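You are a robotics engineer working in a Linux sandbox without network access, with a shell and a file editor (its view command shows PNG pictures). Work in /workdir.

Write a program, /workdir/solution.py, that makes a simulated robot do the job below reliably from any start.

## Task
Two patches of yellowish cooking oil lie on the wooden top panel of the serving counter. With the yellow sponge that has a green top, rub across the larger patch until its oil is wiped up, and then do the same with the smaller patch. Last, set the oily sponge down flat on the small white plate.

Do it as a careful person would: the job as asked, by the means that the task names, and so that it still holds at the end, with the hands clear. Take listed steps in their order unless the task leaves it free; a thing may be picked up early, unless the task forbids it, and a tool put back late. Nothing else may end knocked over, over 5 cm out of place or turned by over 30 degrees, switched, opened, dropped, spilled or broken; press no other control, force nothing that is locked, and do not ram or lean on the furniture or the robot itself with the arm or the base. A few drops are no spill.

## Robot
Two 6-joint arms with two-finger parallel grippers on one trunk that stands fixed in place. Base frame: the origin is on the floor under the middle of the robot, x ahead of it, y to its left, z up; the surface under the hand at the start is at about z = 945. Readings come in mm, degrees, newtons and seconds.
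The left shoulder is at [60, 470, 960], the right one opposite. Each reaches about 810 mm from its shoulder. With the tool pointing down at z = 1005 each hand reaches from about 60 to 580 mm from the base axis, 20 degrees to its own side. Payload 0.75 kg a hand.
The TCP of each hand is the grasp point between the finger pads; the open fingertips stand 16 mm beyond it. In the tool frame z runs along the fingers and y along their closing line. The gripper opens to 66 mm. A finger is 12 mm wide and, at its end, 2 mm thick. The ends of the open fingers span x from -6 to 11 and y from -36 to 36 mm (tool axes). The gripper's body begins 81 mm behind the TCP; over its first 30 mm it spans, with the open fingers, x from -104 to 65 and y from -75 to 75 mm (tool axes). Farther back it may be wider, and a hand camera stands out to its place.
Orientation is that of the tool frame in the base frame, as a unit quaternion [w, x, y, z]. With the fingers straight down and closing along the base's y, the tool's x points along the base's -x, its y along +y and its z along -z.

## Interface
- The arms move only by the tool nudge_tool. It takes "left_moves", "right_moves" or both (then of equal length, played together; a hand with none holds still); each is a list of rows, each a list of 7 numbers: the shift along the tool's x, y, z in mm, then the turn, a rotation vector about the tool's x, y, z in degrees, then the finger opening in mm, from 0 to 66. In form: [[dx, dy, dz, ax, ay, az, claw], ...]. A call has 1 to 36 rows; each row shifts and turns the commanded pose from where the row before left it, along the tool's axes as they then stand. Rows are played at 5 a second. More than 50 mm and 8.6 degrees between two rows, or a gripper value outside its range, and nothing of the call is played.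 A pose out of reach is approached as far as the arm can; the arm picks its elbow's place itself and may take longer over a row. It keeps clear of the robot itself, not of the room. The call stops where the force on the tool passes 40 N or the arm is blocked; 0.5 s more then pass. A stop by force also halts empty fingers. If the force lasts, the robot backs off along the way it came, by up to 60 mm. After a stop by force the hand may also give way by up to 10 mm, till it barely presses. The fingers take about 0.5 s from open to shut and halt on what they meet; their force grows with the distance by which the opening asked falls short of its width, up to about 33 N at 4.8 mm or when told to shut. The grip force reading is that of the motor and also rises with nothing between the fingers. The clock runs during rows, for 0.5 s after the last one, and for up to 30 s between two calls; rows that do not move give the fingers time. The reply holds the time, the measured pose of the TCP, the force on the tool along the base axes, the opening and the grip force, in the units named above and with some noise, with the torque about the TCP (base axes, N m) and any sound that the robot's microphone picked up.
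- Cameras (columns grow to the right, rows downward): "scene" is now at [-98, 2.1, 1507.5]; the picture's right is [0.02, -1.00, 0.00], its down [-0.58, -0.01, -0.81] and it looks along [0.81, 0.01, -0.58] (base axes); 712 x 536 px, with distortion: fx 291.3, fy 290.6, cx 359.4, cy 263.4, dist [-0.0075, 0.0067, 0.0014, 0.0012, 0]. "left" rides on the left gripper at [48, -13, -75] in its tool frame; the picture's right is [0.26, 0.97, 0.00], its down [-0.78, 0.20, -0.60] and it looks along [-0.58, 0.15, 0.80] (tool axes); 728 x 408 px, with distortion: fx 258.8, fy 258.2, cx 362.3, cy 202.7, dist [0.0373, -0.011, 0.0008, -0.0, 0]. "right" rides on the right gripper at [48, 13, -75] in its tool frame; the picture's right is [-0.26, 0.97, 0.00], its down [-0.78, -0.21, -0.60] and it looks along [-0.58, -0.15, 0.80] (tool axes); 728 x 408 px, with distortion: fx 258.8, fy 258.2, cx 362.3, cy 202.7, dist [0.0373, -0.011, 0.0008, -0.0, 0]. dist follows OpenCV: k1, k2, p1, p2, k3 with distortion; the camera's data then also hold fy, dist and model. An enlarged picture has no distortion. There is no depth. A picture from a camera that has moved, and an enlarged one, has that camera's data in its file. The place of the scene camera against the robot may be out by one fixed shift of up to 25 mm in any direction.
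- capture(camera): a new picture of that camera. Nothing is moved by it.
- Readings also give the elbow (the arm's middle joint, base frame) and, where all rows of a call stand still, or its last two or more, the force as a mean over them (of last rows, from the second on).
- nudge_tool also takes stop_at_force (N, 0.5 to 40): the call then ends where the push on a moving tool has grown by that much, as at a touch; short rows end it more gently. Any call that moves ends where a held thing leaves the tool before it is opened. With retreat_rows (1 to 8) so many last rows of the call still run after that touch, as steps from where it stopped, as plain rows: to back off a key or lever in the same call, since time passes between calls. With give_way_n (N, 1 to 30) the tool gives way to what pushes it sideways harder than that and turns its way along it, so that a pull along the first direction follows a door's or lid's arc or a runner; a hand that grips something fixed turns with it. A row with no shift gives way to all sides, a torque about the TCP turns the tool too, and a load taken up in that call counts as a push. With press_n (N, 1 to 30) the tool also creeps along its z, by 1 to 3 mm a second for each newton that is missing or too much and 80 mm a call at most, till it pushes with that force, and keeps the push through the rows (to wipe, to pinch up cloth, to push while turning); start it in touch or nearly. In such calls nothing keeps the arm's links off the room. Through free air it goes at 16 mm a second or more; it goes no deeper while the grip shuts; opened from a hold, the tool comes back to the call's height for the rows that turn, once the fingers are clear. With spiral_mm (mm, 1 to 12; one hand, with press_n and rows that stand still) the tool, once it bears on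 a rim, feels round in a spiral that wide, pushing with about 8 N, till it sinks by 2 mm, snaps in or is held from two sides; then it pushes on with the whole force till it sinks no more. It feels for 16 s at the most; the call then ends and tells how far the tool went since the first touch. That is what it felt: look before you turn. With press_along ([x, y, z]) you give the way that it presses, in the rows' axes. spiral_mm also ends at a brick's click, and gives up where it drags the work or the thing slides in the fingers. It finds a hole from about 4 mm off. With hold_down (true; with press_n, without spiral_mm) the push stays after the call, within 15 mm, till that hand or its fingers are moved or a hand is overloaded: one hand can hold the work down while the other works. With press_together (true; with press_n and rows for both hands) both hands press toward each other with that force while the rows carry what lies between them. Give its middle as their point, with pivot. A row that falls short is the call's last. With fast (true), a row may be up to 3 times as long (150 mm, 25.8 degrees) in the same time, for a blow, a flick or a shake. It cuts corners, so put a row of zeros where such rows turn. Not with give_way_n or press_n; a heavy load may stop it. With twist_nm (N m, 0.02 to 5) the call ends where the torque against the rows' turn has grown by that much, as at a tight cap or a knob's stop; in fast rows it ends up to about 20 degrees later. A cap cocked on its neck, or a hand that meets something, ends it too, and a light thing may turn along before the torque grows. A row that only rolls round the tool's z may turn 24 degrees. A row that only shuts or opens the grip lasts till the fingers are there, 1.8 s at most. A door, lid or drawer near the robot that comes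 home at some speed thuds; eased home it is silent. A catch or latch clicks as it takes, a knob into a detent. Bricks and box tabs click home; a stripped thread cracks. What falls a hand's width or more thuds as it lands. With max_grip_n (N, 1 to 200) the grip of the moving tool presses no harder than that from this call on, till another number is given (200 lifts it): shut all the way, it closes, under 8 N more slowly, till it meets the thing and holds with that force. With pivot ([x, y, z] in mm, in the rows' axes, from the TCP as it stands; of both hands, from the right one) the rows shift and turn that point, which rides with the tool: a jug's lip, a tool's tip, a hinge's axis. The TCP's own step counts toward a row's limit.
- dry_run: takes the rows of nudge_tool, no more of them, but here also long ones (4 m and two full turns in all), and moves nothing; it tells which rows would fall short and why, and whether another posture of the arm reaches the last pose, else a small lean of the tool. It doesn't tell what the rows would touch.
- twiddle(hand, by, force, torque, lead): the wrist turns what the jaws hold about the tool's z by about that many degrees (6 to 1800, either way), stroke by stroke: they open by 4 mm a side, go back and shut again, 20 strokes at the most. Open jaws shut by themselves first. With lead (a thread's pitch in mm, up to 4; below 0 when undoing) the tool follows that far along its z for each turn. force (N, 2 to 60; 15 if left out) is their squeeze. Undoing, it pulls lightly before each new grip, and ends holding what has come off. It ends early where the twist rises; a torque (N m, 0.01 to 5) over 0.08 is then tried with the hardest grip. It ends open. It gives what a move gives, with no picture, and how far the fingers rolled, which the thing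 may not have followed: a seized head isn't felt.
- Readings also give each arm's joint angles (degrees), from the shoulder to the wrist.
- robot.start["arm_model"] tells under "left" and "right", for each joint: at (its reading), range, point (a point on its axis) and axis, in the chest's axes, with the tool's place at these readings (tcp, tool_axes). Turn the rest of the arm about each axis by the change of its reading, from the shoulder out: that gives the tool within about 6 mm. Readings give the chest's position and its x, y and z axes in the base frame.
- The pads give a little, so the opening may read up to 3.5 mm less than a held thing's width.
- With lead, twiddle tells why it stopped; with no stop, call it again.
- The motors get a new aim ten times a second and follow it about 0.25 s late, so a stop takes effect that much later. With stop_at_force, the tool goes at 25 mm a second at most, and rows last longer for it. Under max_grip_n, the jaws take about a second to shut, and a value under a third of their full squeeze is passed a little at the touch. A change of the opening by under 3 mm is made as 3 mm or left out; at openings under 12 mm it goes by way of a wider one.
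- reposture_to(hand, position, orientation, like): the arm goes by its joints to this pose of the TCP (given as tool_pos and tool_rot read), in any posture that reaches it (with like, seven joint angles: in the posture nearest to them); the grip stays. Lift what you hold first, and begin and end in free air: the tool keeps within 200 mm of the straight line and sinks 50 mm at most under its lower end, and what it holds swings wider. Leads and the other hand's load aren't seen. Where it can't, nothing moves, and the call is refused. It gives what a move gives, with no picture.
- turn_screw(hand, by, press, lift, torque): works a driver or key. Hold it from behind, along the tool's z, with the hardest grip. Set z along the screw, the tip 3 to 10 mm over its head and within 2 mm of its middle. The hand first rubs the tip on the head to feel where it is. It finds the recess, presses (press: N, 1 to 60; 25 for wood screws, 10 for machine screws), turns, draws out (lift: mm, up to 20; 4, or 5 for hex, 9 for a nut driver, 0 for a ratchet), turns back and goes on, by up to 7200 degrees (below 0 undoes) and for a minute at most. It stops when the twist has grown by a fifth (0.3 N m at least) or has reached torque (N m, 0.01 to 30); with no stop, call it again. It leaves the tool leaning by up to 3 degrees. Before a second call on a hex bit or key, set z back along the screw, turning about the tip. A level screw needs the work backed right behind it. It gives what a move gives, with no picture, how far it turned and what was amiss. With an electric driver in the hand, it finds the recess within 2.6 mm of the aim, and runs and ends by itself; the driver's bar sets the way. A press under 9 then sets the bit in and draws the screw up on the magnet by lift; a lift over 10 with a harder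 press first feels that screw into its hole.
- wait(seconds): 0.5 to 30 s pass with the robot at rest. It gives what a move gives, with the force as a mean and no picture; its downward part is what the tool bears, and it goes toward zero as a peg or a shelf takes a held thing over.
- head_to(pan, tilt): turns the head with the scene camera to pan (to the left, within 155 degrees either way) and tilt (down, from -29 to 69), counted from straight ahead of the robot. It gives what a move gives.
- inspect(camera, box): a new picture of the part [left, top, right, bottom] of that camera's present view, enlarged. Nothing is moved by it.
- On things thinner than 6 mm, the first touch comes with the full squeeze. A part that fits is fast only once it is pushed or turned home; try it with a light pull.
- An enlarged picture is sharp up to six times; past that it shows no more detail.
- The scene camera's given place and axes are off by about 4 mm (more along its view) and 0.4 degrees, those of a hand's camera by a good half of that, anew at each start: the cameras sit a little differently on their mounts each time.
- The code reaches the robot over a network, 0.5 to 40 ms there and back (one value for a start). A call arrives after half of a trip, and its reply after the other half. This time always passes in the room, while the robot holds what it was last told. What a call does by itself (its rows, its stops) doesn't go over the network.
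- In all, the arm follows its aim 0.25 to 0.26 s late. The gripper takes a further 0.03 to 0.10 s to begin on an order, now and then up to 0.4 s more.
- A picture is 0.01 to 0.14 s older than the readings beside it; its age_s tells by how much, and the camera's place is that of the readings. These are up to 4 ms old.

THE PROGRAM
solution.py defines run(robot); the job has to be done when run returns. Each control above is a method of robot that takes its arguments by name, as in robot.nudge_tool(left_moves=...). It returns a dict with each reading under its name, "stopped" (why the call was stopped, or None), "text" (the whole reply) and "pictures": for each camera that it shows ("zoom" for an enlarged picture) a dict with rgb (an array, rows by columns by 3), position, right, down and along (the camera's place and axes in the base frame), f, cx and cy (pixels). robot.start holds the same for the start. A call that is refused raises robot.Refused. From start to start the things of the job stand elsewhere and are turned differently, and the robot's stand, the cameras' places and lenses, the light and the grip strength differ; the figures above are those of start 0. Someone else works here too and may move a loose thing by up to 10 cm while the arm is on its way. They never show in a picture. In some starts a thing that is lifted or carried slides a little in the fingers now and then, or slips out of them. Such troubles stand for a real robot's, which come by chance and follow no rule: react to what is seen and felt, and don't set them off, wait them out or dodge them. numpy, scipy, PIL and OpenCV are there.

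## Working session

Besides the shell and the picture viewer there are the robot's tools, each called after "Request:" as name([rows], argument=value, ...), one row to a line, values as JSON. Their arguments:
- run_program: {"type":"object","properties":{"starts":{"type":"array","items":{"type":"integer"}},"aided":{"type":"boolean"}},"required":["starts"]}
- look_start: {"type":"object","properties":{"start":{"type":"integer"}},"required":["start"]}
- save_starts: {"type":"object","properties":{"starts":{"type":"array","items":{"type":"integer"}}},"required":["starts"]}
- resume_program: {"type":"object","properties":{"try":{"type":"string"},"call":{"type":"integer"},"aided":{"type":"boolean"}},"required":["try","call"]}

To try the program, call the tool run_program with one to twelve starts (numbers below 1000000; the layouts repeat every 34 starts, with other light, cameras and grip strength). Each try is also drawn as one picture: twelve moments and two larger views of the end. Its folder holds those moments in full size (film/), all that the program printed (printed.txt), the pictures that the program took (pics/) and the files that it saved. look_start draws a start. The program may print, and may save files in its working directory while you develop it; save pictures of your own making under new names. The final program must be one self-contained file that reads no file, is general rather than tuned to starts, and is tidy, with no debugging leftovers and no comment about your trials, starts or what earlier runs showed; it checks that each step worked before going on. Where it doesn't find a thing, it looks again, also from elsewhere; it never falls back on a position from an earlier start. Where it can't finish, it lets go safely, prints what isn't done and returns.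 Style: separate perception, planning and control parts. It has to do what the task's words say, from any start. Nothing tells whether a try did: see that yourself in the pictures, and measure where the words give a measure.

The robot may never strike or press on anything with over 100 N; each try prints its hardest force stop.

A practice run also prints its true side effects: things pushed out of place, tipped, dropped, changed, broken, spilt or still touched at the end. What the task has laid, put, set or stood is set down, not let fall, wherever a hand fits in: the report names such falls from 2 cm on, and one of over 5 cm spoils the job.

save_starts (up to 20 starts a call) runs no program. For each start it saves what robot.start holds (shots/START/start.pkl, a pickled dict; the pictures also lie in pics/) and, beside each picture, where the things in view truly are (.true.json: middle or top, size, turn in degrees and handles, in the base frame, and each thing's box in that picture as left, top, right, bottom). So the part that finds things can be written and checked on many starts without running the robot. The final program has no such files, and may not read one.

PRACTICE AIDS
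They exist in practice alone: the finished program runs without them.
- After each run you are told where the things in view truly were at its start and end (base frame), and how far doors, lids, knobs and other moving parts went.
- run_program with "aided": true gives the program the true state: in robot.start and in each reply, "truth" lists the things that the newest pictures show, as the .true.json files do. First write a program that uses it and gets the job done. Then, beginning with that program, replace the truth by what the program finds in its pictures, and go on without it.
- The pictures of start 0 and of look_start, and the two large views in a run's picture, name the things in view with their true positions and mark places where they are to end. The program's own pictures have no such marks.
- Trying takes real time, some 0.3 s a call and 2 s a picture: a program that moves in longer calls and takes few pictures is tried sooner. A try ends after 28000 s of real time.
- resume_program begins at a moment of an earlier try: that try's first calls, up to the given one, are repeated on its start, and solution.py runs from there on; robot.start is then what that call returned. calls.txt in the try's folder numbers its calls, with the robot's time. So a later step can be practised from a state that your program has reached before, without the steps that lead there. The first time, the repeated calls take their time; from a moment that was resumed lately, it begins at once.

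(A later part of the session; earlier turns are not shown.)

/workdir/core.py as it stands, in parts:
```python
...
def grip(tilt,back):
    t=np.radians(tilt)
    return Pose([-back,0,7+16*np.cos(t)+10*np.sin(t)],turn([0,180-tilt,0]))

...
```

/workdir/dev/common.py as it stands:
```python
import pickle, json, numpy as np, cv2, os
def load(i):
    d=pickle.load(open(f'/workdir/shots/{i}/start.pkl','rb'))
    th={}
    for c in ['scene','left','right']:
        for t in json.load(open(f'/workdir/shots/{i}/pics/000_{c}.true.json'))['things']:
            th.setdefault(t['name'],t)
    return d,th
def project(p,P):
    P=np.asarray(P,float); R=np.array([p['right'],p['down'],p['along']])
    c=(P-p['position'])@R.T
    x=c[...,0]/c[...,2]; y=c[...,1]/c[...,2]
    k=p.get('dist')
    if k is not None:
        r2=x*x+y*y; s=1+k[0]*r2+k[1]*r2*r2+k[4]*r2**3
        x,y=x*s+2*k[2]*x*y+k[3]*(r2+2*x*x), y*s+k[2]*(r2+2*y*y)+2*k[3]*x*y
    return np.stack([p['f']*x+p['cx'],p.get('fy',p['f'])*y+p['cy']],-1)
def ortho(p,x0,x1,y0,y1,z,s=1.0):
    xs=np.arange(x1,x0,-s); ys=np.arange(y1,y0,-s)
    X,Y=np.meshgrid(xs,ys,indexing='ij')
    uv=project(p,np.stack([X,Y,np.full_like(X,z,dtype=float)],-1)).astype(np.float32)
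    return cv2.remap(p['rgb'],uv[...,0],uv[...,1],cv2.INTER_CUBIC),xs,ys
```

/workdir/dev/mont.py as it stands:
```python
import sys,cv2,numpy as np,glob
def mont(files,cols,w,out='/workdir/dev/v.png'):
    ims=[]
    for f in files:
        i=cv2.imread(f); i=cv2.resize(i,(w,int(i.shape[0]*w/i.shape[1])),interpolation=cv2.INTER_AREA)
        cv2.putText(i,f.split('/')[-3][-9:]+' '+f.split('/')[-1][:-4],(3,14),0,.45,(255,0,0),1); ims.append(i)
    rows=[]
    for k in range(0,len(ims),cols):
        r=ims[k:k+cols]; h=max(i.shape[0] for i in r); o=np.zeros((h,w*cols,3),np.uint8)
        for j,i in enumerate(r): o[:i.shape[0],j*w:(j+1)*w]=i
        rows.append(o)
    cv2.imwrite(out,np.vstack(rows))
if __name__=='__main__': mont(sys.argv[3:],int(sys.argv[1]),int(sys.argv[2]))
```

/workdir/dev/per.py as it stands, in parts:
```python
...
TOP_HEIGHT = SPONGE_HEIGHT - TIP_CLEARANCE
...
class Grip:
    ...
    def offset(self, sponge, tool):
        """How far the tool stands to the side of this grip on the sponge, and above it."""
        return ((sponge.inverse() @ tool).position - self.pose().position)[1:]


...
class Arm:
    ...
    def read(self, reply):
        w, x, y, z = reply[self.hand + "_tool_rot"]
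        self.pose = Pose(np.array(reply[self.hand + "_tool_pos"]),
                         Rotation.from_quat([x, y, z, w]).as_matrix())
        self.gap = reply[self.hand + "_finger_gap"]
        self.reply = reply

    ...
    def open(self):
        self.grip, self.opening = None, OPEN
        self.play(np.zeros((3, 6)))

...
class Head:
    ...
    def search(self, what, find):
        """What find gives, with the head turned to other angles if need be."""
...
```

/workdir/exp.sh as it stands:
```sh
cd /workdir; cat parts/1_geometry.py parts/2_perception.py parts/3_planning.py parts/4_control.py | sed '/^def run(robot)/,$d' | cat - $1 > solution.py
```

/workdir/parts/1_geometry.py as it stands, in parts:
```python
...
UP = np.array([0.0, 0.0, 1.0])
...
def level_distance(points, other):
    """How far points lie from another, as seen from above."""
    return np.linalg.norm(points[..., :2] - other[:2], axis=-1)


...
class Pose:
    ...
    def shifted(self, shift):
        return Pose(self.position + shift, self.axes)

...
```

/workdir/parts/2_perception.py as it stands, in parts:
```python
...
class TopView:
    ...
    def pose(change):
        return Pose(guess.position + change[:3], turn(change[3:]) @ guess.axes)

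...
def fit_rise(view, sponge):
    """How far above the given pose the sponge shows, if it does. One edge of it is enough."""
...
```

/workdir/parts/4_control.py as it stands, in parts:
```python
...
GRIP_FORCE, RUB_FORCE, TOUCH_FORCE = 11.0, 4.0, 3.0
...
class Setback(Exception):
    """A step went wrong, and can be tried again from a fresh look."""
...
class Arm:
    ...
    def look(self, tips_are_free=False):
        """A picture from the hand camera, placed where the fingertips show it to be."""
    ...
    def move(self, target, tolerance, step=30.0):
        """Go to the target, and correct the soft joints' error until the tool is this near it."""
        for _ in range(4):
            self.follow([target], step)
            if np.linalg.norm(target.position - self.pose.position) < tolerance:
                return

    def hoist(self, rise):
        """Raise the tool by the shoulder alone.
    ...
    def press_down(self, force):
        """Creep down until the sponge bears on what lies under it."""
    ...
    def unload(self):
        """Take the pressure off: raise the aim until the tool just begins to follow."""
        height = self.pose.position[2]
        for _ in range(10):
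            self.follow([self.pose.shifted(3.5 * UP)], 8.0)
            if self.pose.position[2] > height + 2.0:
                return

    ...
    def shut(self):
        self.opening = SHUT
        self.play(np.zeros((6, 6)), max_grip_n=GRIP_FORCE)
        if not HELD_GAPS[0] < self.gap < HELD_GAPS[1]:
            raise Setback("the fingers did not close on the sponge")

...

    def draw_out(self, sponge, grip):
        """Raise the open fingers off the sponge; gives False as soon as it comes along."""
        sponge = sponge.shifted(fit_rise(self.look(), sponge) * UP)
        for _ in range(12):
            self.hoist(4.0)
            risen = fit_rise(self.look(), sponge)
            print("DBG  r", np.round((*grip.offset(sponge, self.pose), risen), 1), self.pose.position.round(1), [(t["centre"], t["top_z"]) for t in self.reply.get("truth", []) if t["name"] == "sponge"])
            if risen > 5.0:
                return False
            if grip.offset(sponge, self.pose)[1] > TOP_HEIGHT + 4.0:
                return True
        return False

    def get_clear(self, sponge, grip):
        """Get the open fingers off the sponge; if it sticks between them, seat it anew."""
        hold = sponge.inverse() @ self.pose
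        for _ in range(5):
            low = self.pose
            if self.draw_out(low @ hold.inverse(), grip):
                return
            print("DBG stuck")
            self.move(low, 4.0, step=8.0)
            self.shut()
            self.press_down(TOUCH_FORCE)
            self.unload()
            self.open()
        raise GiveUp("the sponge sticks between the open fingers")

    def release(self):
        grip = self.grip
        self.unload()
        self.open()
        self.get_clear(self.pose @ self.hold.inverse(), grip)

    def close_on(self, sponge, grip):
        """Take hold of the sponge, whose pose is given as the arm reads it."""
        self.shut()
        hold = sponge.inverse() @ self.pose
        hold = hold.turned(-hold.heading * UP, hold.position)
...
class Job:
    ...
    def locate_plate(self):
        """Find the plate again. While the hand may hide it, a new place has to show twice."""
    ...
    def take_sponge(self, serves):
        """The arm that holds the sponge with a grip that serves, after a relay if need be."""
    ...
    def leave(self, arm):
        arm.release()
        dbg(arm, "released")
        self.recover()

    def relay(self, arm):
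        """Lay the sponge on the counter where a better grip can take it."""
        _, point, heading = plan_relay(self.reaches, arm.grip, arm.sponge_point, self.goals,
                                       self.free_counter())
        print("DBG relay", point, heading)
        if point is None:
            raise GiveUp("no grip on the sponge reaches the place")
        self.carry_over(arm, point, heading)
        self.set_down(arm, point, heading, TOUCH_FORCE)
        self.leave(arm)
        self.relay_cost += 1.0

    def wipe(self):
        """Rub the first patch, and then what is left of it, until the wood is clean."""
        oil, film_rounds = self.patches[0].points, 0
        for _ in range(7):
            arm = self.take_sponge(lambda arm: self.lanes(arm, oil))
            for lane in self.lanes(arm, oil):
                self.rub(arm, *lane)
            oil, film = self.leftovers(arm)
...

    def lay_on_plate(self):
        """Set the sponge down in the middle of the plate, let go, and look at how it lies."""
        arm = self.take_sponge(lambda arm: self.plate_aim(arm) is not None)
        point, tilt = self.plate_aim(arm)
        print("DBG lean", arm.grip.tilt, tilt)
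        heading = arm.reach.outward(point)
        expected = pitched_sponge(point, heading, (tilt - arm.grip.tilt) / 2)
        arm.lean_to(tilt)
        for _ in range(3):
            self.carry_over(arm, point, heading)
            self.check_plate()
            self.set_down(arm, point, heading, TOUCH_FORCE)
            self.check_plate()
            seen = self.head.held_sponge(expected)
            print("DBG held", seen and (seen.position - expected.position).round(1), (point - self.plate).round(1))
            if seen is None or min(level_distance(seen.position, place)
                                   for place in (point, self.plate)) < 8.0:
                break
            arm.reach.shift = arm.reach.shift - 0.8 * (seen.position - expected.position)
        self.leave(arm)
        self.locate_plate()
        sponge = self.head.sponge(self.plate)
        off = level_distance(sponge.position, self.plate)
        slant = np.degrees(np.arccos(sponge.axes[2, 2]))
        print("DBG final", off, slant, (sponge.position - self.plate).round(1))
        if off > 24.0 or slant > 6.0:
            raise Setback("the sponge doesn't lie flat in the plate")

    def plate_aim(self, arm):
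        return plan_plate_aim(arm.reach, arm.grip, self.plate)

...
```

```bash
cd /workdir; sed -n '/DBG lean/,$p' runs/022_start128/printed.txt | cut -c1-170 | head -90; cat dev/t22.py; ls runs | tail -40
```

```text
DBG lean 50.0 50.0
DBG high carry
DBG 176.5 carried [ 674.4  120.5 1042.6] F [-26.2, 13.8, -6.5] gap 36.6 el 52.4 []
DBG check [-0.2 -0.2  0. ]
DBG 187.0 touch 3.5 off [ 2.4 -1.3  3.5] [680.5 117.7 979.6] F [1.9, -1.2, 8.2] gap 37.0 el 53.7 []
DBG check [-0.  -0.4  0. ]
DBG held [  2.6 -15.2   0. ] [0. 0. 6.]
DBG high carry
DBG 191.3 carried [ 673.3  130.  1026.2] F [27.4, -14.7, 2.1] gap 36.6 el 55.8 []
DBG check [0.1 0.1 0. ]
DBG 204.3 touch 1.3 off [3.4 0.8 1.3] [679.2 132.1 977.3] F [3.5, -2.4, 9.2] gap 37.0 el 58.8 []
DBG check [-0.7 -0.3  0. ]
DBG held [-0.4 -1.   0. ] [0. 0. 6.]
DBG  r [ 0.  -5.2  0. ] [676.5 133.3 980.6] []
DBG  r [-0.6  2.6  1.6] [675.9 133.2 988.4] []
DBG  r [-0.9  8.9  2.7] [675.9 133.2 994.7] []
DBG  r [-0.1 16.5  4.1] [ 675.9  134.5 1002.3] []
DBG  r [-0.3 21.4  5.8] [ 675.2  134.9 1007.1] []
DBG stuck
DBG  r [-0.3  0.2  1.1] [677.  131.  985.6] []
DBG  r [-0.8  5.9  2.2] [676.1 131.1 991.3] []
DBG  r [-1.4 10.7  2.7] [674.9 131.4 996. ] []
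DBG  r [-0.3 20.2  4.2] [ 676.2  132.3 1005.4] []
DBG  r [-0.9 27.2  5.1] [ 675.   132.6 1012.4] []
DBG stuck
DBG  r [ 0.2 -1.9  0.4] [680.5 130.4 983.6] []
DBG  r [-0.   3.4  1.4] [680.6 130.3 988.9] []
DBG  r [-0.6 11.5  2.9] [680.  130.4 997. ] []
DBG  r [-0.1 16.   3.4] [ 680.   131.1 1001.5] []
DBG  r [-0.3 21.4  4.1] [ 679.3  131.5 1006.9] []
DBG  r [-0.5 24.5  5.1] [ 678.1  132.1 1009.9] []
DBG stuck
DBG  r [-0.2  3.2  1.3] [681.4 128.6 988.8] []
DBG  r [-0.6  8.1  1.7] [681.2 128.5 993.7] []
DBG  r [-1.  13.7  2.5] [680.2 128.7 999.2] []
DBG  r [-1.3 22.7  3.5] [ 680.2  128.8 1008.3] []
DBG  r [-1.2 30.1  5. ] [ 679.8  129.4 1015.7] []
DBG stuck
DBG  r [-0.2  3.1  0.5] [684.6 131.9 985.1] []
DBG  r [-0.1  7.2  1.8] [684.2 132.4 989.2] []
DBG  r [-0.2 13.1  1. ] [684.1 132.5 995.1] []
DBG  r [-0.3 22.1  5.1] [ 684.1  132.7 1004.1] []
DBG stuck
Stopped: the sponge sticks between the open fingers. Not done: set the sponge down on the plate.
DBG                                                                                                                                                                       
import sys,glob,re,json,numpy as np
from t1 import pic
from per import *
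np.set_printoptions(precision=1,suppress=True,linewidth=200)
def replay(files,tilt,along=0.):
    hand=files[0].split('_')[-1][:-4]
    mount=Pose(np.array([48.,13 if hand=='right' else -13,-75]),np.array([[-.26,.97,0],[-.78,-.21,-.6],[-.58,-.15,.8]] if hand=='right' else [[.26,.97,0],[-.78,.2,-.6],[-.58,.15,.8]]).T)
    u,_,w=np.linalg.svd(mount.axes); mount.axes=u@w
    g=Grip(hand,tilt); sp=None; out=[]
    for f in files:
        v=pic(f); tool=v.pose@mount.inverse()
        if sp is None:
            sp=tool@g.pose(2.).shifted([along,0,0]).inverse(); r0=fit_rise(v,sp); sp=sp.shifted(r0*UP); out.append('r0 %.1f'%r0)
        out.append('%.0f:%.1f'%(g.offset(sp,tool)[1],fit_rise(v,sp)))
    print(along,' '.join(out))
if __name__=='__main__':
  P='../runs/018_start23/pics/%d_right.png'
  for seq in ([239,247,250,252,254],[266,274,277],[293,298,301,303],[318,324,327,329,331],[344,347,354,356]):
    for a in (-6,0,6): replay([P%k for k in seq],51.,a)
    print()
019_start102
019_start103
019_start104
019_start105
019_start106
019_start107
019_start108
019_start109
019_start110
019_start111
019_start112
019_start113
020_start114
020_start115
020_start116
020_start117
020_start118
020_start119
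020_start120
020_start121
020_start122
020_start123
020_start124
020_start125
021_start0
021_start17
021_start3
021_start4
022_start126
022_start127
022_start128
022_start129
022_start130
022_start131
022_start132
022_start133
022_start134
022_start135
022_start154
022_start159
```

```bash
cd /workdir; cat > dev/t30.py <<'E'
import sys,glob,re,numpy as np
for run in sys.argv[1:]:
  for d in sorted(glob.glob(f'../runs/{run}_start*')):
    seq=[];tilt=None
    L=open(d+'/printed.txt').read().split('\n')
    for l in L:
        m=re.search(r'tilt=([\d.]+)',l)
        if m: tilt=m.group(1)
        if l.startswith('DBG lean'): tilt=l.split()[-1]+'P'
        m=re.match(r'DBG  r \[([^\]]*)\]',l)
        if m:
            v=[float(x) for x in m.group(1).split()]
            seq.append('%.0f:%.1f'%(v[1],v[-1]))
        elif seq:
            print(d.split('/')[-1],tilt,' '.join(seq),'STUCK' if 'stuck' in l else ''); seq=[]
E
cd dev; python3 t30.py 019 020 022; python3 t30.py 018 | grep -B1 -A1 STUCK
```

```text
019_start102 42.5P 5:0.4 10:0.6 17:0.9 20:1.2 27:1.4 
019_start103 45.0 11:0.5 13:0.4 17:0.6 25:1.1 28:1.2 
019_start103 10.0P 7:0.1 12:0.1 17:0.2 24:0.3 28:0.2 
019_start104 20.0 5:0.0 9:0.4 14:1.0 17:0.5 23:0.7 29:2.0 
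019_start104 51.0P 7:0.6 13:1.3 22:2.4 29:3.0 
019_start105 30.0P 1:-0.1 6:0.4 12:0.4 17:0.8 24:1.0 30:0.7 
019_start106 38.0 6:0.2 13:0.2 17:0.4 20:0.6 27:0.7 33:1.2 
019_start106 10.0P -0:-0.1 9:0.2 14:1.0 21:1.0 26:0.5 30:0.6 
019_start107 39.5P 7:0.5 10:0.5 13:0.8 23:1.5 27:2.2 
019_start108 45.0P 4:0.9 14:1.2 21:2.2 25:2.6 34:3.5 
019_start109 30.0 8:-0.5 13:-1.3 18:-1.8 22:-2.4 27:-3.9 
019_start109 49.5P 12:0.6 18:0.6 23:1.0 34:1.4 
019_start110 20.0P 2:-2.7 8:-3.2 13:-3.2 17:-2.4 22:-3.5 28:-3.5 
019_start111 30.0P 3:0.7 6:1.0 12:1.5 21:2.1 25:2.9 30:2.3 
019_start112 20.0P -5:-0.3 -0:-0.4 5:-0.2 10:-2.2 13:-2.9 19:-3.0 25:-2.7 29:-3.2 
019_start113 39.5P 6:0.5 12:1.1 16:1.4 21:1.6 28:2.2 
020_start114 30.0P 7:0.0 18:0.9 27:1.1 
020_start115 38.0 10:0.6 14:0.5 18:0.8 23:0.4 30:0.7 
020_start115 30.0P 4:0.2 9:0.1 15:-0.5 18:-0.1 24:-0.2 29:-0.7 
020_start116 20.0 6:0.3 10:-0.1 15:-0.9 22:2.1 27:5.8 STUCK
020_start116 20.0 10:0.3 15:0.5 21:0.3 27:-0.1 31:-0.1 
020_start116 39.5P 6:0.4 10:2.5 14:1.4 20:1.6 24:2.1 32:2.3 
020_start117 56.0P 3:0.5 8:1.2 11:2.0 22:3.7 26:4.1 30:4.9 
020_start118 49.5P 5:0.4 8:1.1 15:2.2 21:3.0 25:3.5 31:4.4 
020_start119 38.0P 13:0.2 17:0.5 23:0.7 28:0.6 
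020_start120 30.0P 8:0.0 13:0.2 19:0.6 22:0.9 28:0.3 
020_start121 38.0P 8:0.3 13:1.1 19:1.1 25:1.6 30:1.9 
020_start122 30.0P 2:1.0 10:1.4 14:1.7 22:2.5 27:2.3 32:3.0 
020_start123 38.0P 8:0.1 15:0.6 20:0.7 26:0.9 29:0.9 
020_start124 45.0P 6:1.1 11:1.1 18:1.5 22:1.8 33:2.2 
020_start125 50.0 5:0.6 10:1.3 16:2.3 22:3.2 25:3.6 28:4.3 
020_start125 49.5P 8:0.5 16:1.3 21:1.9 27:2.2 
022_start126 45.0P 9:0.9 20:1.5 29:2.1 
022_start127 30.0 4:0.1 7:0.1 15:0.2 19:0.8 24:0.9 29:0.2 
022_start127 31.5P 1:0.9 5:0.7 10:1.1 16:1.3 25:2.0 32:2.3 
022_start128 50.0P -5:0.0 3:1.6 9:2.7 16:4.1 21:5.8 STUCK
022_start128 50.0P 0:1.1 6:2.2 11:2.7 20:4.2 27:5.1 STUCK
022_start128 50.0P -2:0.4 3:1.4 12:2.9 16:3.4 21:4.1 24:5.1 STUCK
022_start128 50.0P 3:1.3 8:1.7 14:2.5 23:3.5 30:5.0 STUCK
022_start128 50.0P 3:0.5 7:1.8 13:1.0 22:5.1 STUCK
022_start129 38.0 5:0.9 11:1.3 17:2.3 21:2.4 26:2.7 31:3.4 
022_start129 20.0P -2:0.3 -0:0.8 6:0.4 9:-0.4 16:-2.8 20:-2.5 24:-3.0 31:-2.1 
022_start130 38.0P 7:0.4 16:0.7 22:1.2 28:1.4 
022_start131 38.0 5:6.5 STUCK
022_start131 38.0 13:0.2 19:0.4 24:0.6 29:0.7 
022_start131 38.0P 1:1.4 10:1.5 14:1.6 21:2.3 26:2.6 30:2.8 
022_start132 30.0 7:-0.4 14:-0.0 19:0.1 24:0.3 29:-0.1 
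022_start132 20.0P -6:1.2 -1:0.6 5:0.2 8:-2.2 14:-2.3 17:-2.2 24:-1.5 27:-1.6 31:-0.9 
022_start133 39.5P 3:0.1 10:0.4 14:0.8 19:0.8 23:1.1 26:1.0 31:1.1 
022_start134 51.0P -7:0.3 -3:0.0 2:0.9 6:1.0 12:1.8 21:2.0 26:2.6 28:3.0 
022_start135 38.0P 5:1.0 11:1.7 14:1.9 22:3.0 30:3.7 
022_start154 30.0P 5:0.3 11:1.1 15:1.0 24:1.3 30:0.8 
022_start159 45.0 5:0.1 10:0.5 15:1.3 20:1.7 26:1.9 29:2.7 
022_start159 49.5P 7:0.0 12:1.0 20:3.1 27:2.4 
018_start15 56.0P -5:0.0 -1:1.2 4:2.2 20:-2.4 24:-2.0 31:-1.8 
018_start16 49.5P 2:0.0 5:1.1 4:5.7 STUCK
018_start16 49.5P 2:0.0 10:-0.6 14:-0.4 21:-0.1 31:0.1 
--
018_start23 51.0P 2:0.0 12:-8.4 19:-11.6 
018_start23 51.0P 26:-11.6 20:4.6 STUCK
018_start23 51.0P -1:0.0 3:3.1 5:6.9 STUCK
018_start23 51.0P -2:0.0 1:-0.4 4:1.1 5:5.7 STUCK
018_start23 51.0P 2:0.0 10:-5.5 16:-8.0 21:-9.4 22:5.3 STUCK
018_start23 51.0P 2:0.0 8:-5.1 
018_start23 51.0P 16:-5.1 15:58.2 STUCK
018_start32 51.0P -4:0.0 1:-1.0 4:0.7 12:-2.3 18:-2.3 23:-2.1 25:-2.0 32:-1.8 
```

```bash
cd /workdir; cp -r parts dev/parts_v22; python3 - <<'E'
p='parts/4_control.py'
s=open(p).read()
a=s.index('    def draw_out(self, sponge, grip):'); b=s.index('    def release(self):')
new='''    def draw_out(self, sponge, grip):
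        """Raise the open fingers off the sponge; if it comes along, gives the pose to go back to.

        A resting sponge may seem to rise as well, but at far less than the hand's pace.
        """
        poses, leads = [], []
        for _ in range(16):
            risen = fit_rise(self.look(), sponge)
            _, height = grip.offset(sponge, self.pose)
            print("DBG  r", np.round((*grip.offset(sponge, self.pose), risen), 1), self.pose.position.round(1), [(t["centre"], t["top_z"]) for t in self.reply.get("truth", []) if t["name"] == "sponge"])
            poses.append(self.pose)
            leads.append(risen - height / 3)
            if leads[-1] > min(leads) + 3.5:
                return poses[np.argmin(leads)]
            if height - max(risen, 0.0) > TOP_HEIGHT + 4.0:
                break
            self.hoist(4.0)
        return None

    def get_clear(self, sponge, grip):
        """Get the open fingers off the sponge. If it sticks between them, lower it again and,
        while they are still well down its sides, seat it anew."""
        sponge = sponge.shifted(fit_rise(self.look(), sponge) * UP)
        for _ in range(6):
            resting = self.draw_out(sponge, grip)
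            if resting is None:
                return
            deep = grip.offset(sponge, self.pose)[1] < TOP_HEIGHT - 4.0
            print("DBG stuck", deep)
            self.move(resting, 4.0, step=8.0)
            if deep:
                self.shut()
                self.press_down(TOUCH_FORCE)
                self.unload()
                self.open()
        raise Setback("the sponge sticks between the open fingers")

'''
s=s[:a]+new+s[b:]
a=s.index('    def lay_on_plate(self):'); b=s.index('        arm = self.take_sponge(lambda arm: self.plate_aim')
s=s[:a]+'''    def lay_on_plate(self):
        """Lay the sponge on the plate, and look at how it lies."""
        if self.holder or not self.lies_in_plate():
            self.set_on_plate()
            if not self.lies_in_plate():
                raise Setback("the sponge doesn't lie flat in the plate")

    def set_on_plate(self):
        """Set the sponge down in the middle of the plate and let go."""
'''+s[b:]
old=s[s.index('        self.leave(arm)\n        self.locate_plate()\n        sponge = self.head.sponge'):s.index('    def plate_aim(self, arm):')]
s=s.replace(old,'''        self.leave(arm)

    def lies_in_plate(self):
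        self.locate_plate()
        sponge = self.head.sponge(self.plate)
        slant = np.degrees(np.arccos(sponge.axes[2, 2]))
        print("DBG final", level_distance(sponge.position, self.plate), slant, (sponge.position - self.plate).round(1))
        return level_distance(sponge.position, self.plate) < 24.0 and slant < 6.0

''')
open(p,'w').write(s)
E
sh build.sh; cat build.sh exp.sh; cat dev/e6.py; cat dev/s2.py
```

```text
cd /workdir; cat parts/1_geometry.py parts/2_perception.py parts/3_planning.py parts/4_control.py > solution.py; cp solution.py dev/per.py
cd /workdir; cat parts/1_geometry.py parts/2_perception.py parts/3_planning.py parts/4_control.py | sed '/^def run(robot)/,$d' | cat - $1 > solution.py
def run(robot):
    job = Job(robot)
    try:
        job.retry(job.survey)
        job.retry(lambda: job.take_sponge(lambda arm: True))
        job.patches_ = job.patches
        job.patches = []
        for k in range(3):
            job.retry(job.lay_on_plate)
    except GiveUp as reason:
        job.let_go()
        print("Stopped", reason)
    print("DBG" + " " * 3000)
import sys,re,glob
for f in sorted(glob.glob(f'/workdir/runs/{sys.argv[1]}_start*/printed.txt'),key=lambda f:int(f.split('start')[1].split('/')[0])):
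    L=open(f).read().split('\n'); out=[]; ne=nr=0; gaps=[]; hs=[]
    for l in L:
        if l.startswith('DBG plan'):
            m=re.search(r"hand='(\w)\w+', tilt=(\d+).*for_relay=(\w)",l); t=m and m[1]+m[2]+('R' if m[3]=='T' else '')
            if not out or out[-1]!=t: out.append(str(t))
        elif l.startswith('DBG  e'): ne+=1
        elif l.startswith('DBG  r'): nr+=1
        elif ' closed ' in l: out.append(f'e{ne}'); ne=0
        elif ' released ' in l: out.append(f'r{nr}'); nr=0
        elif ' touch ' in l: hs.append(round(float(l.split()[3]))); gaps.append(float(l.split('gap ')[1].split()[0]))
        elif ' swept ' in l: out.append('~')
        elif l.startswith(('DBG left','DBG held','DBG lost','DBG stuck','DBG plate')): out.append(re.sub(r'\s+',' ',l[4:]))
        elif l.startswith('DBG final'): out.append('final %.0f %.1f'%tuple(map(float,l.split()[2:4])))
        elif l.startswith('DBG check None'): out.append('nocheck')
        elif l.startswith('done'): out.append('OK')
        elif l and not l.startswith('DBG'): out.append('<<'+l[:150]+'>>')
    print(f.split('/')[-2][4:],' '.join(out),'| h',hs and (min(hs),max(hs)),'gap',gaps and (min(gaps),max(gaps)))
```

```bash
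cd /workdir; sed -i 's/            job.retry(job.lay_on_plate)/            job.retry(job.set_on_plate); print("DBG lies", job.lies_in_plate())/' dev/e6.py; sh exp.sh dev/e6.py; python3 -c "import ast;ast.parse(open('solution.py').read())"
```

```text
(no output)
```

Request:
run_program(starts=[128,162,193,151,168,152,165,150,169,142,138,156], aided=true)

```text
start 128: the program ran to its end; ended at 150 s after 181 calls; force stops 0; side effects: sponge was laid on the spill, not wiped over it; picture: runs/023_start128/film.png
truly, at the start (base frame, mm): sponge middle [504.0, 268.0, 961.0]; small tea plate middle [701.0, 130.0, 955.0], turned 162.0 degrees
truly, at the end (base frame, mm): sponge middle [705.0, 128.0, 967.0]; small tea plate middle [701.0, 130.0, 955.0], turned 162.0 degrees

start 162: the program ran to its end; ended at 234 s after 299 calls; force stops 0; side effects: sponge was laid on the spill, not wiped over it; picture: runs/023_start162/film.png
truly, at the start (base frame, mm): sponge middle [504.0, 268.0, 961.0]; small tea plate middle [701.0, 130.0, 955.0], turned 162.0 degrees; nail brush middle [650.0, -250.0, 962.0], turned -90.0 degrees
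truly, at the end (base frame, mm): sponge middle [705.0, 128.0, 967.0]; small tea plate middle [701.0, 130.0, 955.0], turned 162.0 degrees

start 193: the program ran to its end; ended at 140 s after 162 calls; force stops 0; side effects: sponge was laid on the spill, not wiped over it; picture: runs/023_start193/film.png
truly, at the start (base frame, mm): sponge middle [556.0, 53.0, 961.0]; small tea plate middle [702.0, -114.0, 955.0], turned 171.0 degrees; nail brush middle [600.0, -400.0, 962.0], turned -90.0 degrees
truly, at the end (base frame, mm): sponge middle [702.0, -120.0, 967.0]; small tea plate middle [702.0, -114.0, 955.0], turned 171.0 degrees; nail brush middle [600.0, -400.0, 962.0], turned -90.0 degrees

start 151: the program ran to its end; ended at 44 s after 70 calls; force stops 0; side effects: sponge on the floor; sponge was dropped, not set down; sponge was laid on the spill, not wiped over it; picture: runs/023_start151/film.png
truly, at the start (base frame, mm): sponge middle [469.0, 272.0, 961.0]; small tea plate middle [644.0, -23.0, 955.0], turned -88.0 degrees; nail brush middle [650.0, -250.0, 962.0], turned -90.0 degrees
truly, at the end (base frame, mm): sponge middle [321.0, 363.0, 16.0]; small tea plate middle [644.0, -23.0, 955.0], turned -88.0 degrees

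start 168: the program ran to its end; ended at 67 s after 82 calls; force stops 0; side effects: sponge was laid on the spill, not wiped over it; picture: runs/023_start168/film.png
truly, at the start (base frame, mm): sponge middle [503.0, 188.0, 961.0]; small tea plate middle [714.0, 130.0, 955.0], turned -125.0 degrees; nail brush middle [650.0, -250.0, 962.0], turned -90.0 degrees
truly, at the end (base frame, mm): sponge middle [715.0, 131.0, 967.0]; small tea plate middle [714.0, 130.0, 955.0], turned -125.0 degrees

start 152: the program ran to its end; ended at 92 s after 102 calls; force stops 0; side effects: sponge was laid on the spill, not wiped over it; picture: runs/023_start152/film.png
truly, at the start (base frame, mm): sponge middle [404.0, 41.0, 961.0]; small tea plate middle [614.0, 5.0, 955.0], turned -131.0 degrees; nail brush middle [600.0, -400.0, 962.0], turned -90.0 degrees
truly, at the end (base frame, mm): sponge middle [616.0, 4.0, 967.0]; small tea plate middle [614.0, 5.0, 955.0], turned -131.0 degrees; nail brush middle [600.0, -400.0, 962.0], turned -90.0 degrees

start 165: the program ran to its end; ended at 239 s after 289 calls; force stops 0; side effects: sponge was laid on the spill, not wiped over it; picture: runs/023_start165/film.png
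truly, at the start (base frame, mm): sponge middle [364.0, -6.0, 961.0]; small tea plate middle [561.0, -34.0, 955.0], turned -23.0 degrees; nail brush middle [550.0, -450.0, 962.0], turned -90.0 degrees
truly, at the end (base frame, mm): sponge middle [562.0, -32.0, 967.0]; small tea plate middle [561.0, -34.0, 955.0], turned -23.0 degrees; nail brush middle [550.0, -450.0, 962.0], turned -90.0 degrees

start 150: the program ran to its end; ended at 242 s after 277 calls; force stops 0; side effects: sponge was laid on the spill, not wiped over it; picture: runs/023_start150/film.png
truly, at the start (base frame, mm): sponge middle [388.0, 164.0, 961.0]; small tea plate middle [556.0, 15.0, 955.0], turned 88.0 degrees; nail brush middle [500.0, -400.0, 962.0], turned -90.0 degrees
truly, at the end (base frame, mm): sponge middle [559.0, 16.0, 967.0]; small tea plate middle [556.0, 15.0, 955.0], turned 88.0 degrees; nail brush middle [500.0, -400.0, 962.0], turned -90.0 degrees

start 169: the program ran to its end; ended at 212 s after 271 calls; force stops 0; side effects: sponge was laid on the spill, not wiped over it; picture: runs/023_start169/film.png
truly, at the start (base frame, mm): sponge middle [379.0, 91.0, 961.0]; small tea plate middle [608.0, -189.0, 955.0], turned -174.0 degrees; nail brush middle [550.0, -400.0, 962.0], turned -90.0 degrees
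truly, at the end (base frame, mm): sponge middle [600.0, -187.0, 968.0]; small tea plate middle [608.0, -189.0, 955.0], turned -174.0 degrees; nail brush middle [550.0, -400.0, 962.0], turned -90.0 degrees

start 142: the program ran to its end; ended at 208 s after 237 calls; force stops 0; side effects: sponge was laid on the spill, not wiped over it; picture: runs/023_start142/film.png
truly, at the start (base frame, mm): sponge middle [306.0, 124.0, 961.0]; small tea plate middle [593.0, -16.0, 955.0], turned -44.0 degrees; nail brush middle [500.0, -400.0, 962.0], turned -90.0 degrees
truly, at the end (base frame, mm): sponge middle [599.0, -14.0, 967.0]; small tea plate middle [593.0, -16.0, 955.0], turned -44.0 degrees; nail brush middle [500.0, -400.0, 962.0], turned -90.0 degrees

start 138: the program ran to its end; ended at 134 s after 157 calls; force stops 0; side effects: sponge was laid on the spill, not wiped over it; picture: runs/023_start138/film.png
truly, at the start (base frame, mm): sponge middle [395.0, 138.0, 961.0]; small tea plate middle [565.0, 62.0, 955.0], turned 119.0 degrees; nail brush middle [550.0, -350.0, 962.0], turned -90.0 degrees
truly, at the end (base frame, mm): sponge middle [566.0, 66.0, 967.0]; small tea plate middle [565.0, 62.0, 955.0], turned 119.0 degrees; nail brush middle [550.0, -350.0, 962.0], turned -90.0 degrees

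start 156: the program ran to its end; ended at 193 s after 251 calls; force stops 0; side effects: sponge was laid on the spill, not wiped over it; picture: runs/023_start156/film.png
truly, at the start (base frame, mm): sponge middle [347.0, 10.0, 961.0]; small tea plate middle [570.0, -167.0, 955.0], turned 105.0 degrees; nail brush middle [550.0, -450.0, 962.0], turned -90.0 degrees
truly, at the end (base frame, mm): sponge middle [572.0, -169.0, 967.0]; small tea plate middle [570.0, -167.0, 955.0], turned 105.0 degrees; nail brush middle [550.0, -450.0, 962.0], turned -90.0 degrees
```

```bash
cd /workdir; sh build.sh; cd dev; python3 s2.py 023; cut -c1-200 ../runs/023_start151/printed.txt; cat ../runs/023_start151/calls.txt | cut -c1-160 | tail -50
```

```text
start128 l45 l50 e4 held [ 2.2 -15.4 0. ] [0. 0. 6.] held [-2.3 -3.6 0. ] [0. 0. 6.] r8 final 5 0.5 l50 e6 held [ 5.3 -2.8 0. ] [0. 0. 6.] r9 final 4 0.5 l50 None <<Stopped the sponge is out of reach>> | h (0, 6) gap (33.7, 37.3)
start138 l20R e4 stuck False r11 r45 e4 held [3.1 7.4 0. ] [-2.7 -2.9 6. ] r8 final 3 0.5 None <<Stopped the sponge is out of reach>> | h (-2, 3) gap (33.1, 33.4)
start142 r38 r45 e4 held [2.3 4.5 0. ] [0. 0. 6.] r6 final 4 0.3 r45 r50 e4 plate doubt None held [6.7 1.7 0. ] [0. 0. 6.] r8 final 3 0.3 r45 r50 e4 plate doubt None held [7. 2.7 0. ] [0. 0. 6.] r8 final 5 0.2 | h (-2, 1) gap (32.8, 33.6)
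start150 l10R e4 r7 r38 e9 held [7.1 1.1 0. ] [-1.4 -1.4 6. ] r6 final 4 0.3 r45 e6 held [6.3 4.5 0. ] [0. 0. 6.] r5 final 6 0.4 r45 e4 held [6. 1.9 0. ] [0. 0. 6.] r6 final 2 0.4 | h (-1, 0) gap (34.1, 35.0)
start151 l50 <<trying again: the sponge did not stay where it was>> <<Stopped could not find the sponge>> | h [] gap []
start152 r45 e4 held [-4.4 8.7 0. ] [-1.5 -1.3 6. ] held [1.4 1.1 0. ] [-1.5 -1.3 6. ] r8 final 2 0.5 r50 None <<Stopped the sponge is out of reach>> | h (4, 5) gap (32.0, 32.4)
start156 r30 e12 held [-2.6 8.8 0. ] [0. 0. 6.] held [ 0.3 -0.3 0. ] [0. 0. 6.] r6 final 6 0.2 r30 e10 held [4. 3. 0.] [0. 0. 6.] r6 final 1 0.3 r30 e5 held [-4.1 3. 0. ] [0. 0. 6.] r8 final 3 0.3 | h (-3, 2) gap (33.0, 34.0)
start162 l50 e12 held [ 0.4 -14.9 0. ] [0. 0. 6.] held [-2.3 -5.1 0. ] [0. 0. 6.] r14 final 6 0.6 l50 e8 held [15.6 2. 0. ] [0. 0. 6.] held [-2.8 -1.8 0. ] [0. 0. 6.] r11 final 6 0.5 l50 e6 held [ 6.4 -2.8 0. ] [0. 0. 6.] r9 final 3 0.6 | h (-3, 5) gap (33.7, 36.0)
start165 l38R e4 r6 r38 e5 held [10.9 2.5 0. ] [0. 0. 6.] held [0.1 0.3 0. ] [0. 0. 6.] r6 final 4 0.9 r38 r45 e5 held [7.5 2.2 0. ] [0. 0. 6.] r8 final 3 0.9 r45 e5 held [4. 2.2 0. ] [0. 0. 6.] r7 final 2 0.9 | h (-5, 4) gap (31.1, 34.0)
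start168 l45 e4 held [ 2.9 -2.4 0. ] [-3.6 1.8 6. ] r6 final 2 0.7 None <<Stopped the sponge is out of reach>> | h (-4, -4) gap (32.5, 32.5)
start169 r30 r38 e9 held [7.8 8. 0. ] [0. 0. 6.] held [-1.1 0.2 0. ] [0. 0. 6.] r7 final 3 1.1 r30 r38 e6 held [10.3 2.9 0. ] [0. 0. 6.] held [-0.6 -1. 0. ] [0. 0. 6.] r5 final 8 0.9 r30 r38 e7 held [11.6 1.7 0. ] [0. 0. 6.] held [-3.5 0.8 0. ] [0. 0. 6.] r7 final 9 1.0 | h (0, 2) gap (31.4, 31.7)
start193 l50R l45R e5 r7 r45 e7 held [ 4.8 -4.8 0. ] [-1.7 -1. 6. ] r7 final 6 0.6 r50 None <<Stopped the sponge is out of reach>> | h (3, 11) gap (32.2, 34.2)
DBG level 937.5024861218475 [(array([466.,  69., 938.]), np.float64(3184.0)), (array([474., -71., 938.]), np.float64(1596.0))]
DBG plan Pick(grip=Grip(hand='left', tilt=50.0), heading=np.float64(12.49726618611794), for_relay=False) [462.6 282.9 937.5] 12.5 [638.2 -12.5 937.5]
DBG gauge [  7.7 -18.3  12.1] [ 1.  -1.8 -2.1] 2
DBG plan Pick(grip=Grip(hand='left', tilt=50.0), heading=np.float64(12.49726618611794), for_relay=False) [462.6 282.9 937.5] 12.5 [638.2 -12.5 937.5]
DBG  h 46.0 [ 1.3 41.5] [-0.5  0.6  0.7]
DBG  h 37.0 [-0.1 38.9] [ 0.2 -0.2 -0.4]
DBG  h 30.0 [-0.7 31.5] [-0.2 -0.  -0. ]
DBG  e [-0.9 27.6] [ 0.1 -0.  -0.1] 0.6
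DBG  e [-0.9 27.7] [0. 0. 0.] 0.6
DBG  e [ 0.2 26.7] [ 0.   0.  -0.1] 0.6
DBG  e [ 0.6 26.8] [ 0.1 -0.  -0.1] 0.6
DBG  e [ 0.  22.2] [ 0.1 -0.  -0.1] 0.7
DBG  e [-0.5 20.4] [-0.1 -0.1  0.1] 0.7
DBG  e [-0.9 18. ] [-1.1  0.2 -0.1] 1.0
DBG  e [-1.6 16.1] [-3.1  0.1 -0.1] 1.3
DBG  r [ 0.7 16.  -0. ] [443.1 259.1 991. ] [([469.0, 272.0, 962.0], 979.0)]
DBG  r [ 2.1 23.2  0.4] [442.7 260.3 998.2] [([467.0, 272.0, 963.0], 981.0)]
DBG  r [ 2.3 28.4  1.2] [ 442.2  260.3 1003.4] [([465.0, 271.0, 966.0], 987.0)]
trying again: the sponge did not stay where it was
Stopped could not find the sponge
DBG                                                                                                                                                                                                     
21 15.7 s capture
22 16.9 s nudge_tool
23 16.9 s capture
24 17.8 s nudge_tool
25 17.8 s capture
26 18.8 s nudge_tool
27 18.8 s capture
28 19.7 s nudge_tool
29 19.7 s capture
30 20.6 s nudge_tool
31 20.6 s capture
32 21.6 s nudge_tool
33 21.6 s capture
34 22.5 s nudge_tool
35 22.5 s capture
36 23.5 s nudge_tool
37 23.5 s capture
38 24.4 s nudge_tool
39 24.4 s capture
40 24.4 s capture
41 24.5 s capture
42 25.4 s nudge_tool
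43 26.3 s nudge_tool
44 27.2 s nudge_tool
45 28.1 s nudge_tool
46 28.1 s capture
47 29.1 s nudge_tool
48 29.1 s capture
49 30.6 s nudge_tool
50 30.6 s capture
51 32.2 s nudge_tool
52 35.0 s nudge_tool
53 35.0 s inspect
54 35.0 s inspect
55 36.2 s head_to
56 37.2 s wait
57 37.2 s capture
58 37.3 s inspect
59 38.7 s head_to
60 39.7 s wait
61 39.7 s capture
62 39.7 s inspect
63 40.9 s head_to
64 41.9 s wait
65 41.9 s capture
66 41.9 s inspect
67 43.1 s head_to
68 44.1 s wait
69 44.1 s capture
70 44.1 s inspect
```

View /workdir/runs/023_start151/film.png

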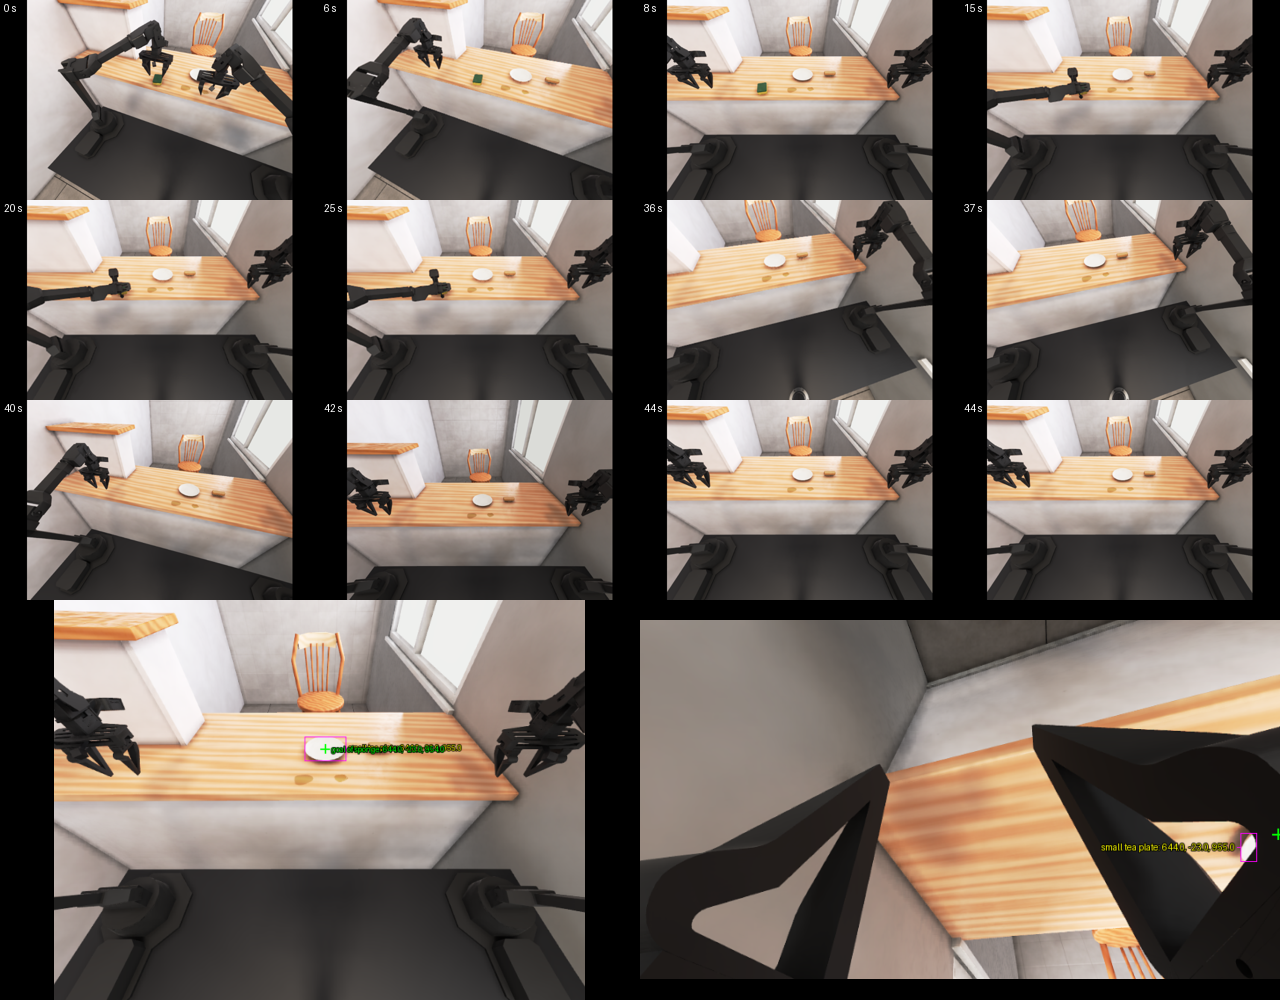

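```bash
cd /workdir; ls runs/023_start151/pics/*left.png; python3 dev/mont.py 3 520 $(ls runs/023_start151/pics/*left.png | tail -9)
```

```text
runs/023_start151/pics/000_left.png
runs/023_start151/pics/017_left.png
runs/023_start151/pics/021_left.png
runs/023_start151/pics/023_left.png
runs/023_start151/pics/025_left.png
runs/023_start151/pics/027_left.png
runs/023_start151/pics/029_left.png
runs/023_start151/pics/032_left.png
runs/023_start151/pics/034_left.png
runs/023_start151/pics/036_left.png
runs/023_start151/pics/038_left.png
runs/023_start151/pics/040_left.png
runs/023_start151/pics/042_left.png
runs/023_start151/pics/043_left.png
runs/023_start151/pics/044_left.png
runs/023_start151/pics/050_left.png
runs/023_start151/pics/052_left.png
runs/023_start151/pics/055_left.png
```

View /workdir/dev/v.png

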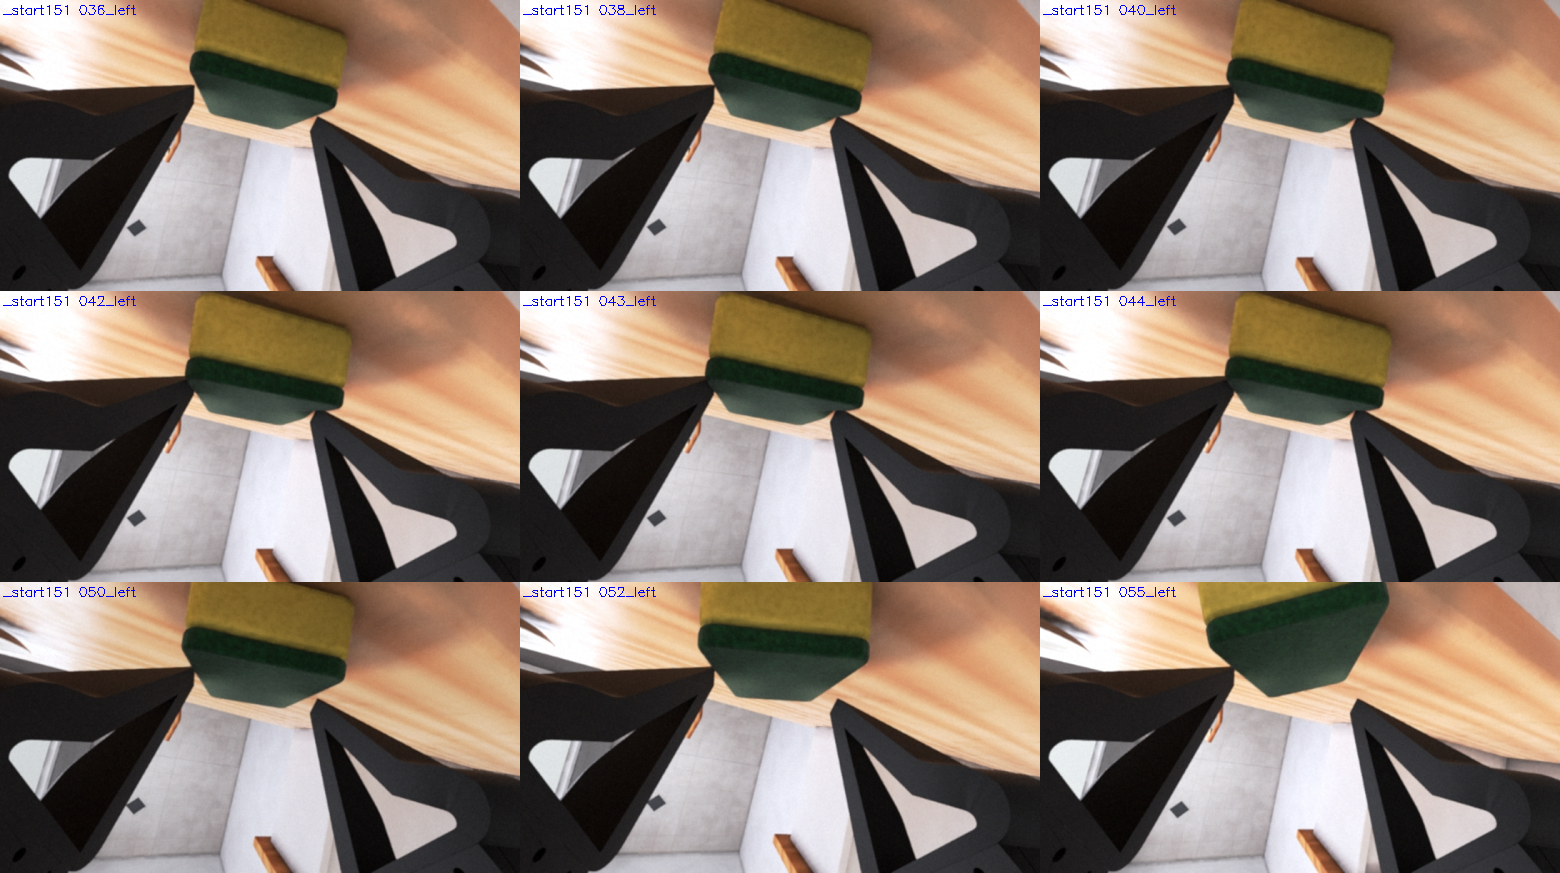

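```bash
cd /workdir; ls dev; grep -l "start.pkl\|pickle" dev/e*.py; cat runs/023_start151/calls.txt | sed -n 1,24p; cat dev/mont.py; cat dev/t1.py | head -30
```

```text
a1.py
a2.py
a3.py
a4.py
a5.py
a6.py
a7.py
common.py
e1.py
e2.py
e3.py
e4.py
e5.py
e6.py
e7.py
layouts.pkl
lib.py
m0.png
m1.png
m2.png
m3.png
m4.png
mont.py
o.png
o0.png
o1.png
parts_v13
parts_v18
parts_v22
per.py
per_old.py
s1.py
s2.py
s3.py
summ.py
t1.py
t10.py
t11.py
t2.py
t20.py
t21.py
t22.py
t23.py
t24.py
t25.py
t26.py
t27.py
t28.py
t29.py
t3.py
t30.py
t4.py
t5.py
t6.py
t7.py
t8.py
t9.py
v.png
v2.png
dev/e5.py
1 2.6 s nudge_tool
2 6.1 s nudge_tool
3 7.3 s head_to
4 8.3 s wait
5 8.3 s capture
6 8.3 s inspect
7 8.4 s inspect
8 8.5 s inspect
9 8.6 s inspect
10 8.6 s inspect
11 8.8 s inspect
12 8.8 s inspect
13 8.8 s inspect
14 8.9 s inspect
15 12.1 s nudge_tool
16 12.1 s capture
17 12.1 s inspect
18 14.6 s nudge_tool
19 14.6 s capture
20 15.7 s nudge_tool
21 15.7 s capture
22 16.9 s nudge_tool
23 16.9 s capture
24 17.8 s nudge_tool
import sys,cv2,numpy as np,glob
def mont(files,cols,w,out='/workdir/dev/v.png'):
    ims=[]
    for f in files:
        i=cv2.imread(f); i=cv2.resize(i,(w,int(i.shape[0]*w/i.shape[1])),interpolation=cv2.INTER_AREA)
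        cv2.putText(i,f.split('/')[-3][-9:]+' '+f.split('/')[-1][:-4],(3,14),0,.45,(255,0,0),1); ims.append(i)
    rows=[]
    for k in range(0,len(ims),cols):
        r=ims[k:k+cols]; h=max(i.shape[0] for i in r); o=np.zeros((h,w*cols,3),np.uint8)
        for j,i in enumerate(r): o[:i.shape[0],j*w:(j+1)*w]=i
        rows.append(o)
    cv2.imwrite(out,np.vstack(rows))
if __name__=='__main__': mont(sys.argv[3:],int(sys.argv[1]),int(sys.argv[2]))
from per import *
from common import load
import json,glob,time
def pic(path):
    p=json.load(open(path[:-4]+'.json')); p['rgb']=cv2.imread(path)[...,::-1].copy(); return View(p)
if __name__=='__main__':
  np.set_printoptions(precision=1,suppress=True,linewidth=200)
  A=Area(np.array([180.,-520]),np.array([880.,420]),945.)
  items=[(int(f.split('start')[1].split('/')[0]),pic(f)) for f in sorted(glob.glob('../runs/006_start*/pics/*zoom.png'))]
  items+=[(i,View(load(i)[0]['pictures']['scene'])) for i in range(40)]
  for i,v in items:
    d,th=load(i); t=time.time()
    s=spot_sponge(v,945.); s2=s and fit_sponge(v,green_outline(v),s,.3,20.)
    z=s2.position[2] if s2 else 945.
    A.z=z
    pl=find_plate(v,A); oil=find_oil(v,A)
    es=s2.position-[*th['sponge']['centre'][:2],945] if s2 else None
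    ep=None if pl is None else pl-[*th['small tea plate']['centre'][:2],945]
    mounts=[]
    for h in HANDS:
        q=d[h+'_tool_rot']; tool=Pose(np.array(d[h+'_tool_pos']),Rotation.from_quat([*q[1:],q[0]]).as_matrix())
        mounts.append(camera_on_tool(View(d['pictures'][h]),tool) is not None)
    print(i,'sp',es,'pl-sp',None if ep is None or es is None else (ep-es)[:2],[(*p.centre[:2].round().astype(int).tolist(),int(p.area)) for p in oil],'' if all(mounts) else mounts)
```

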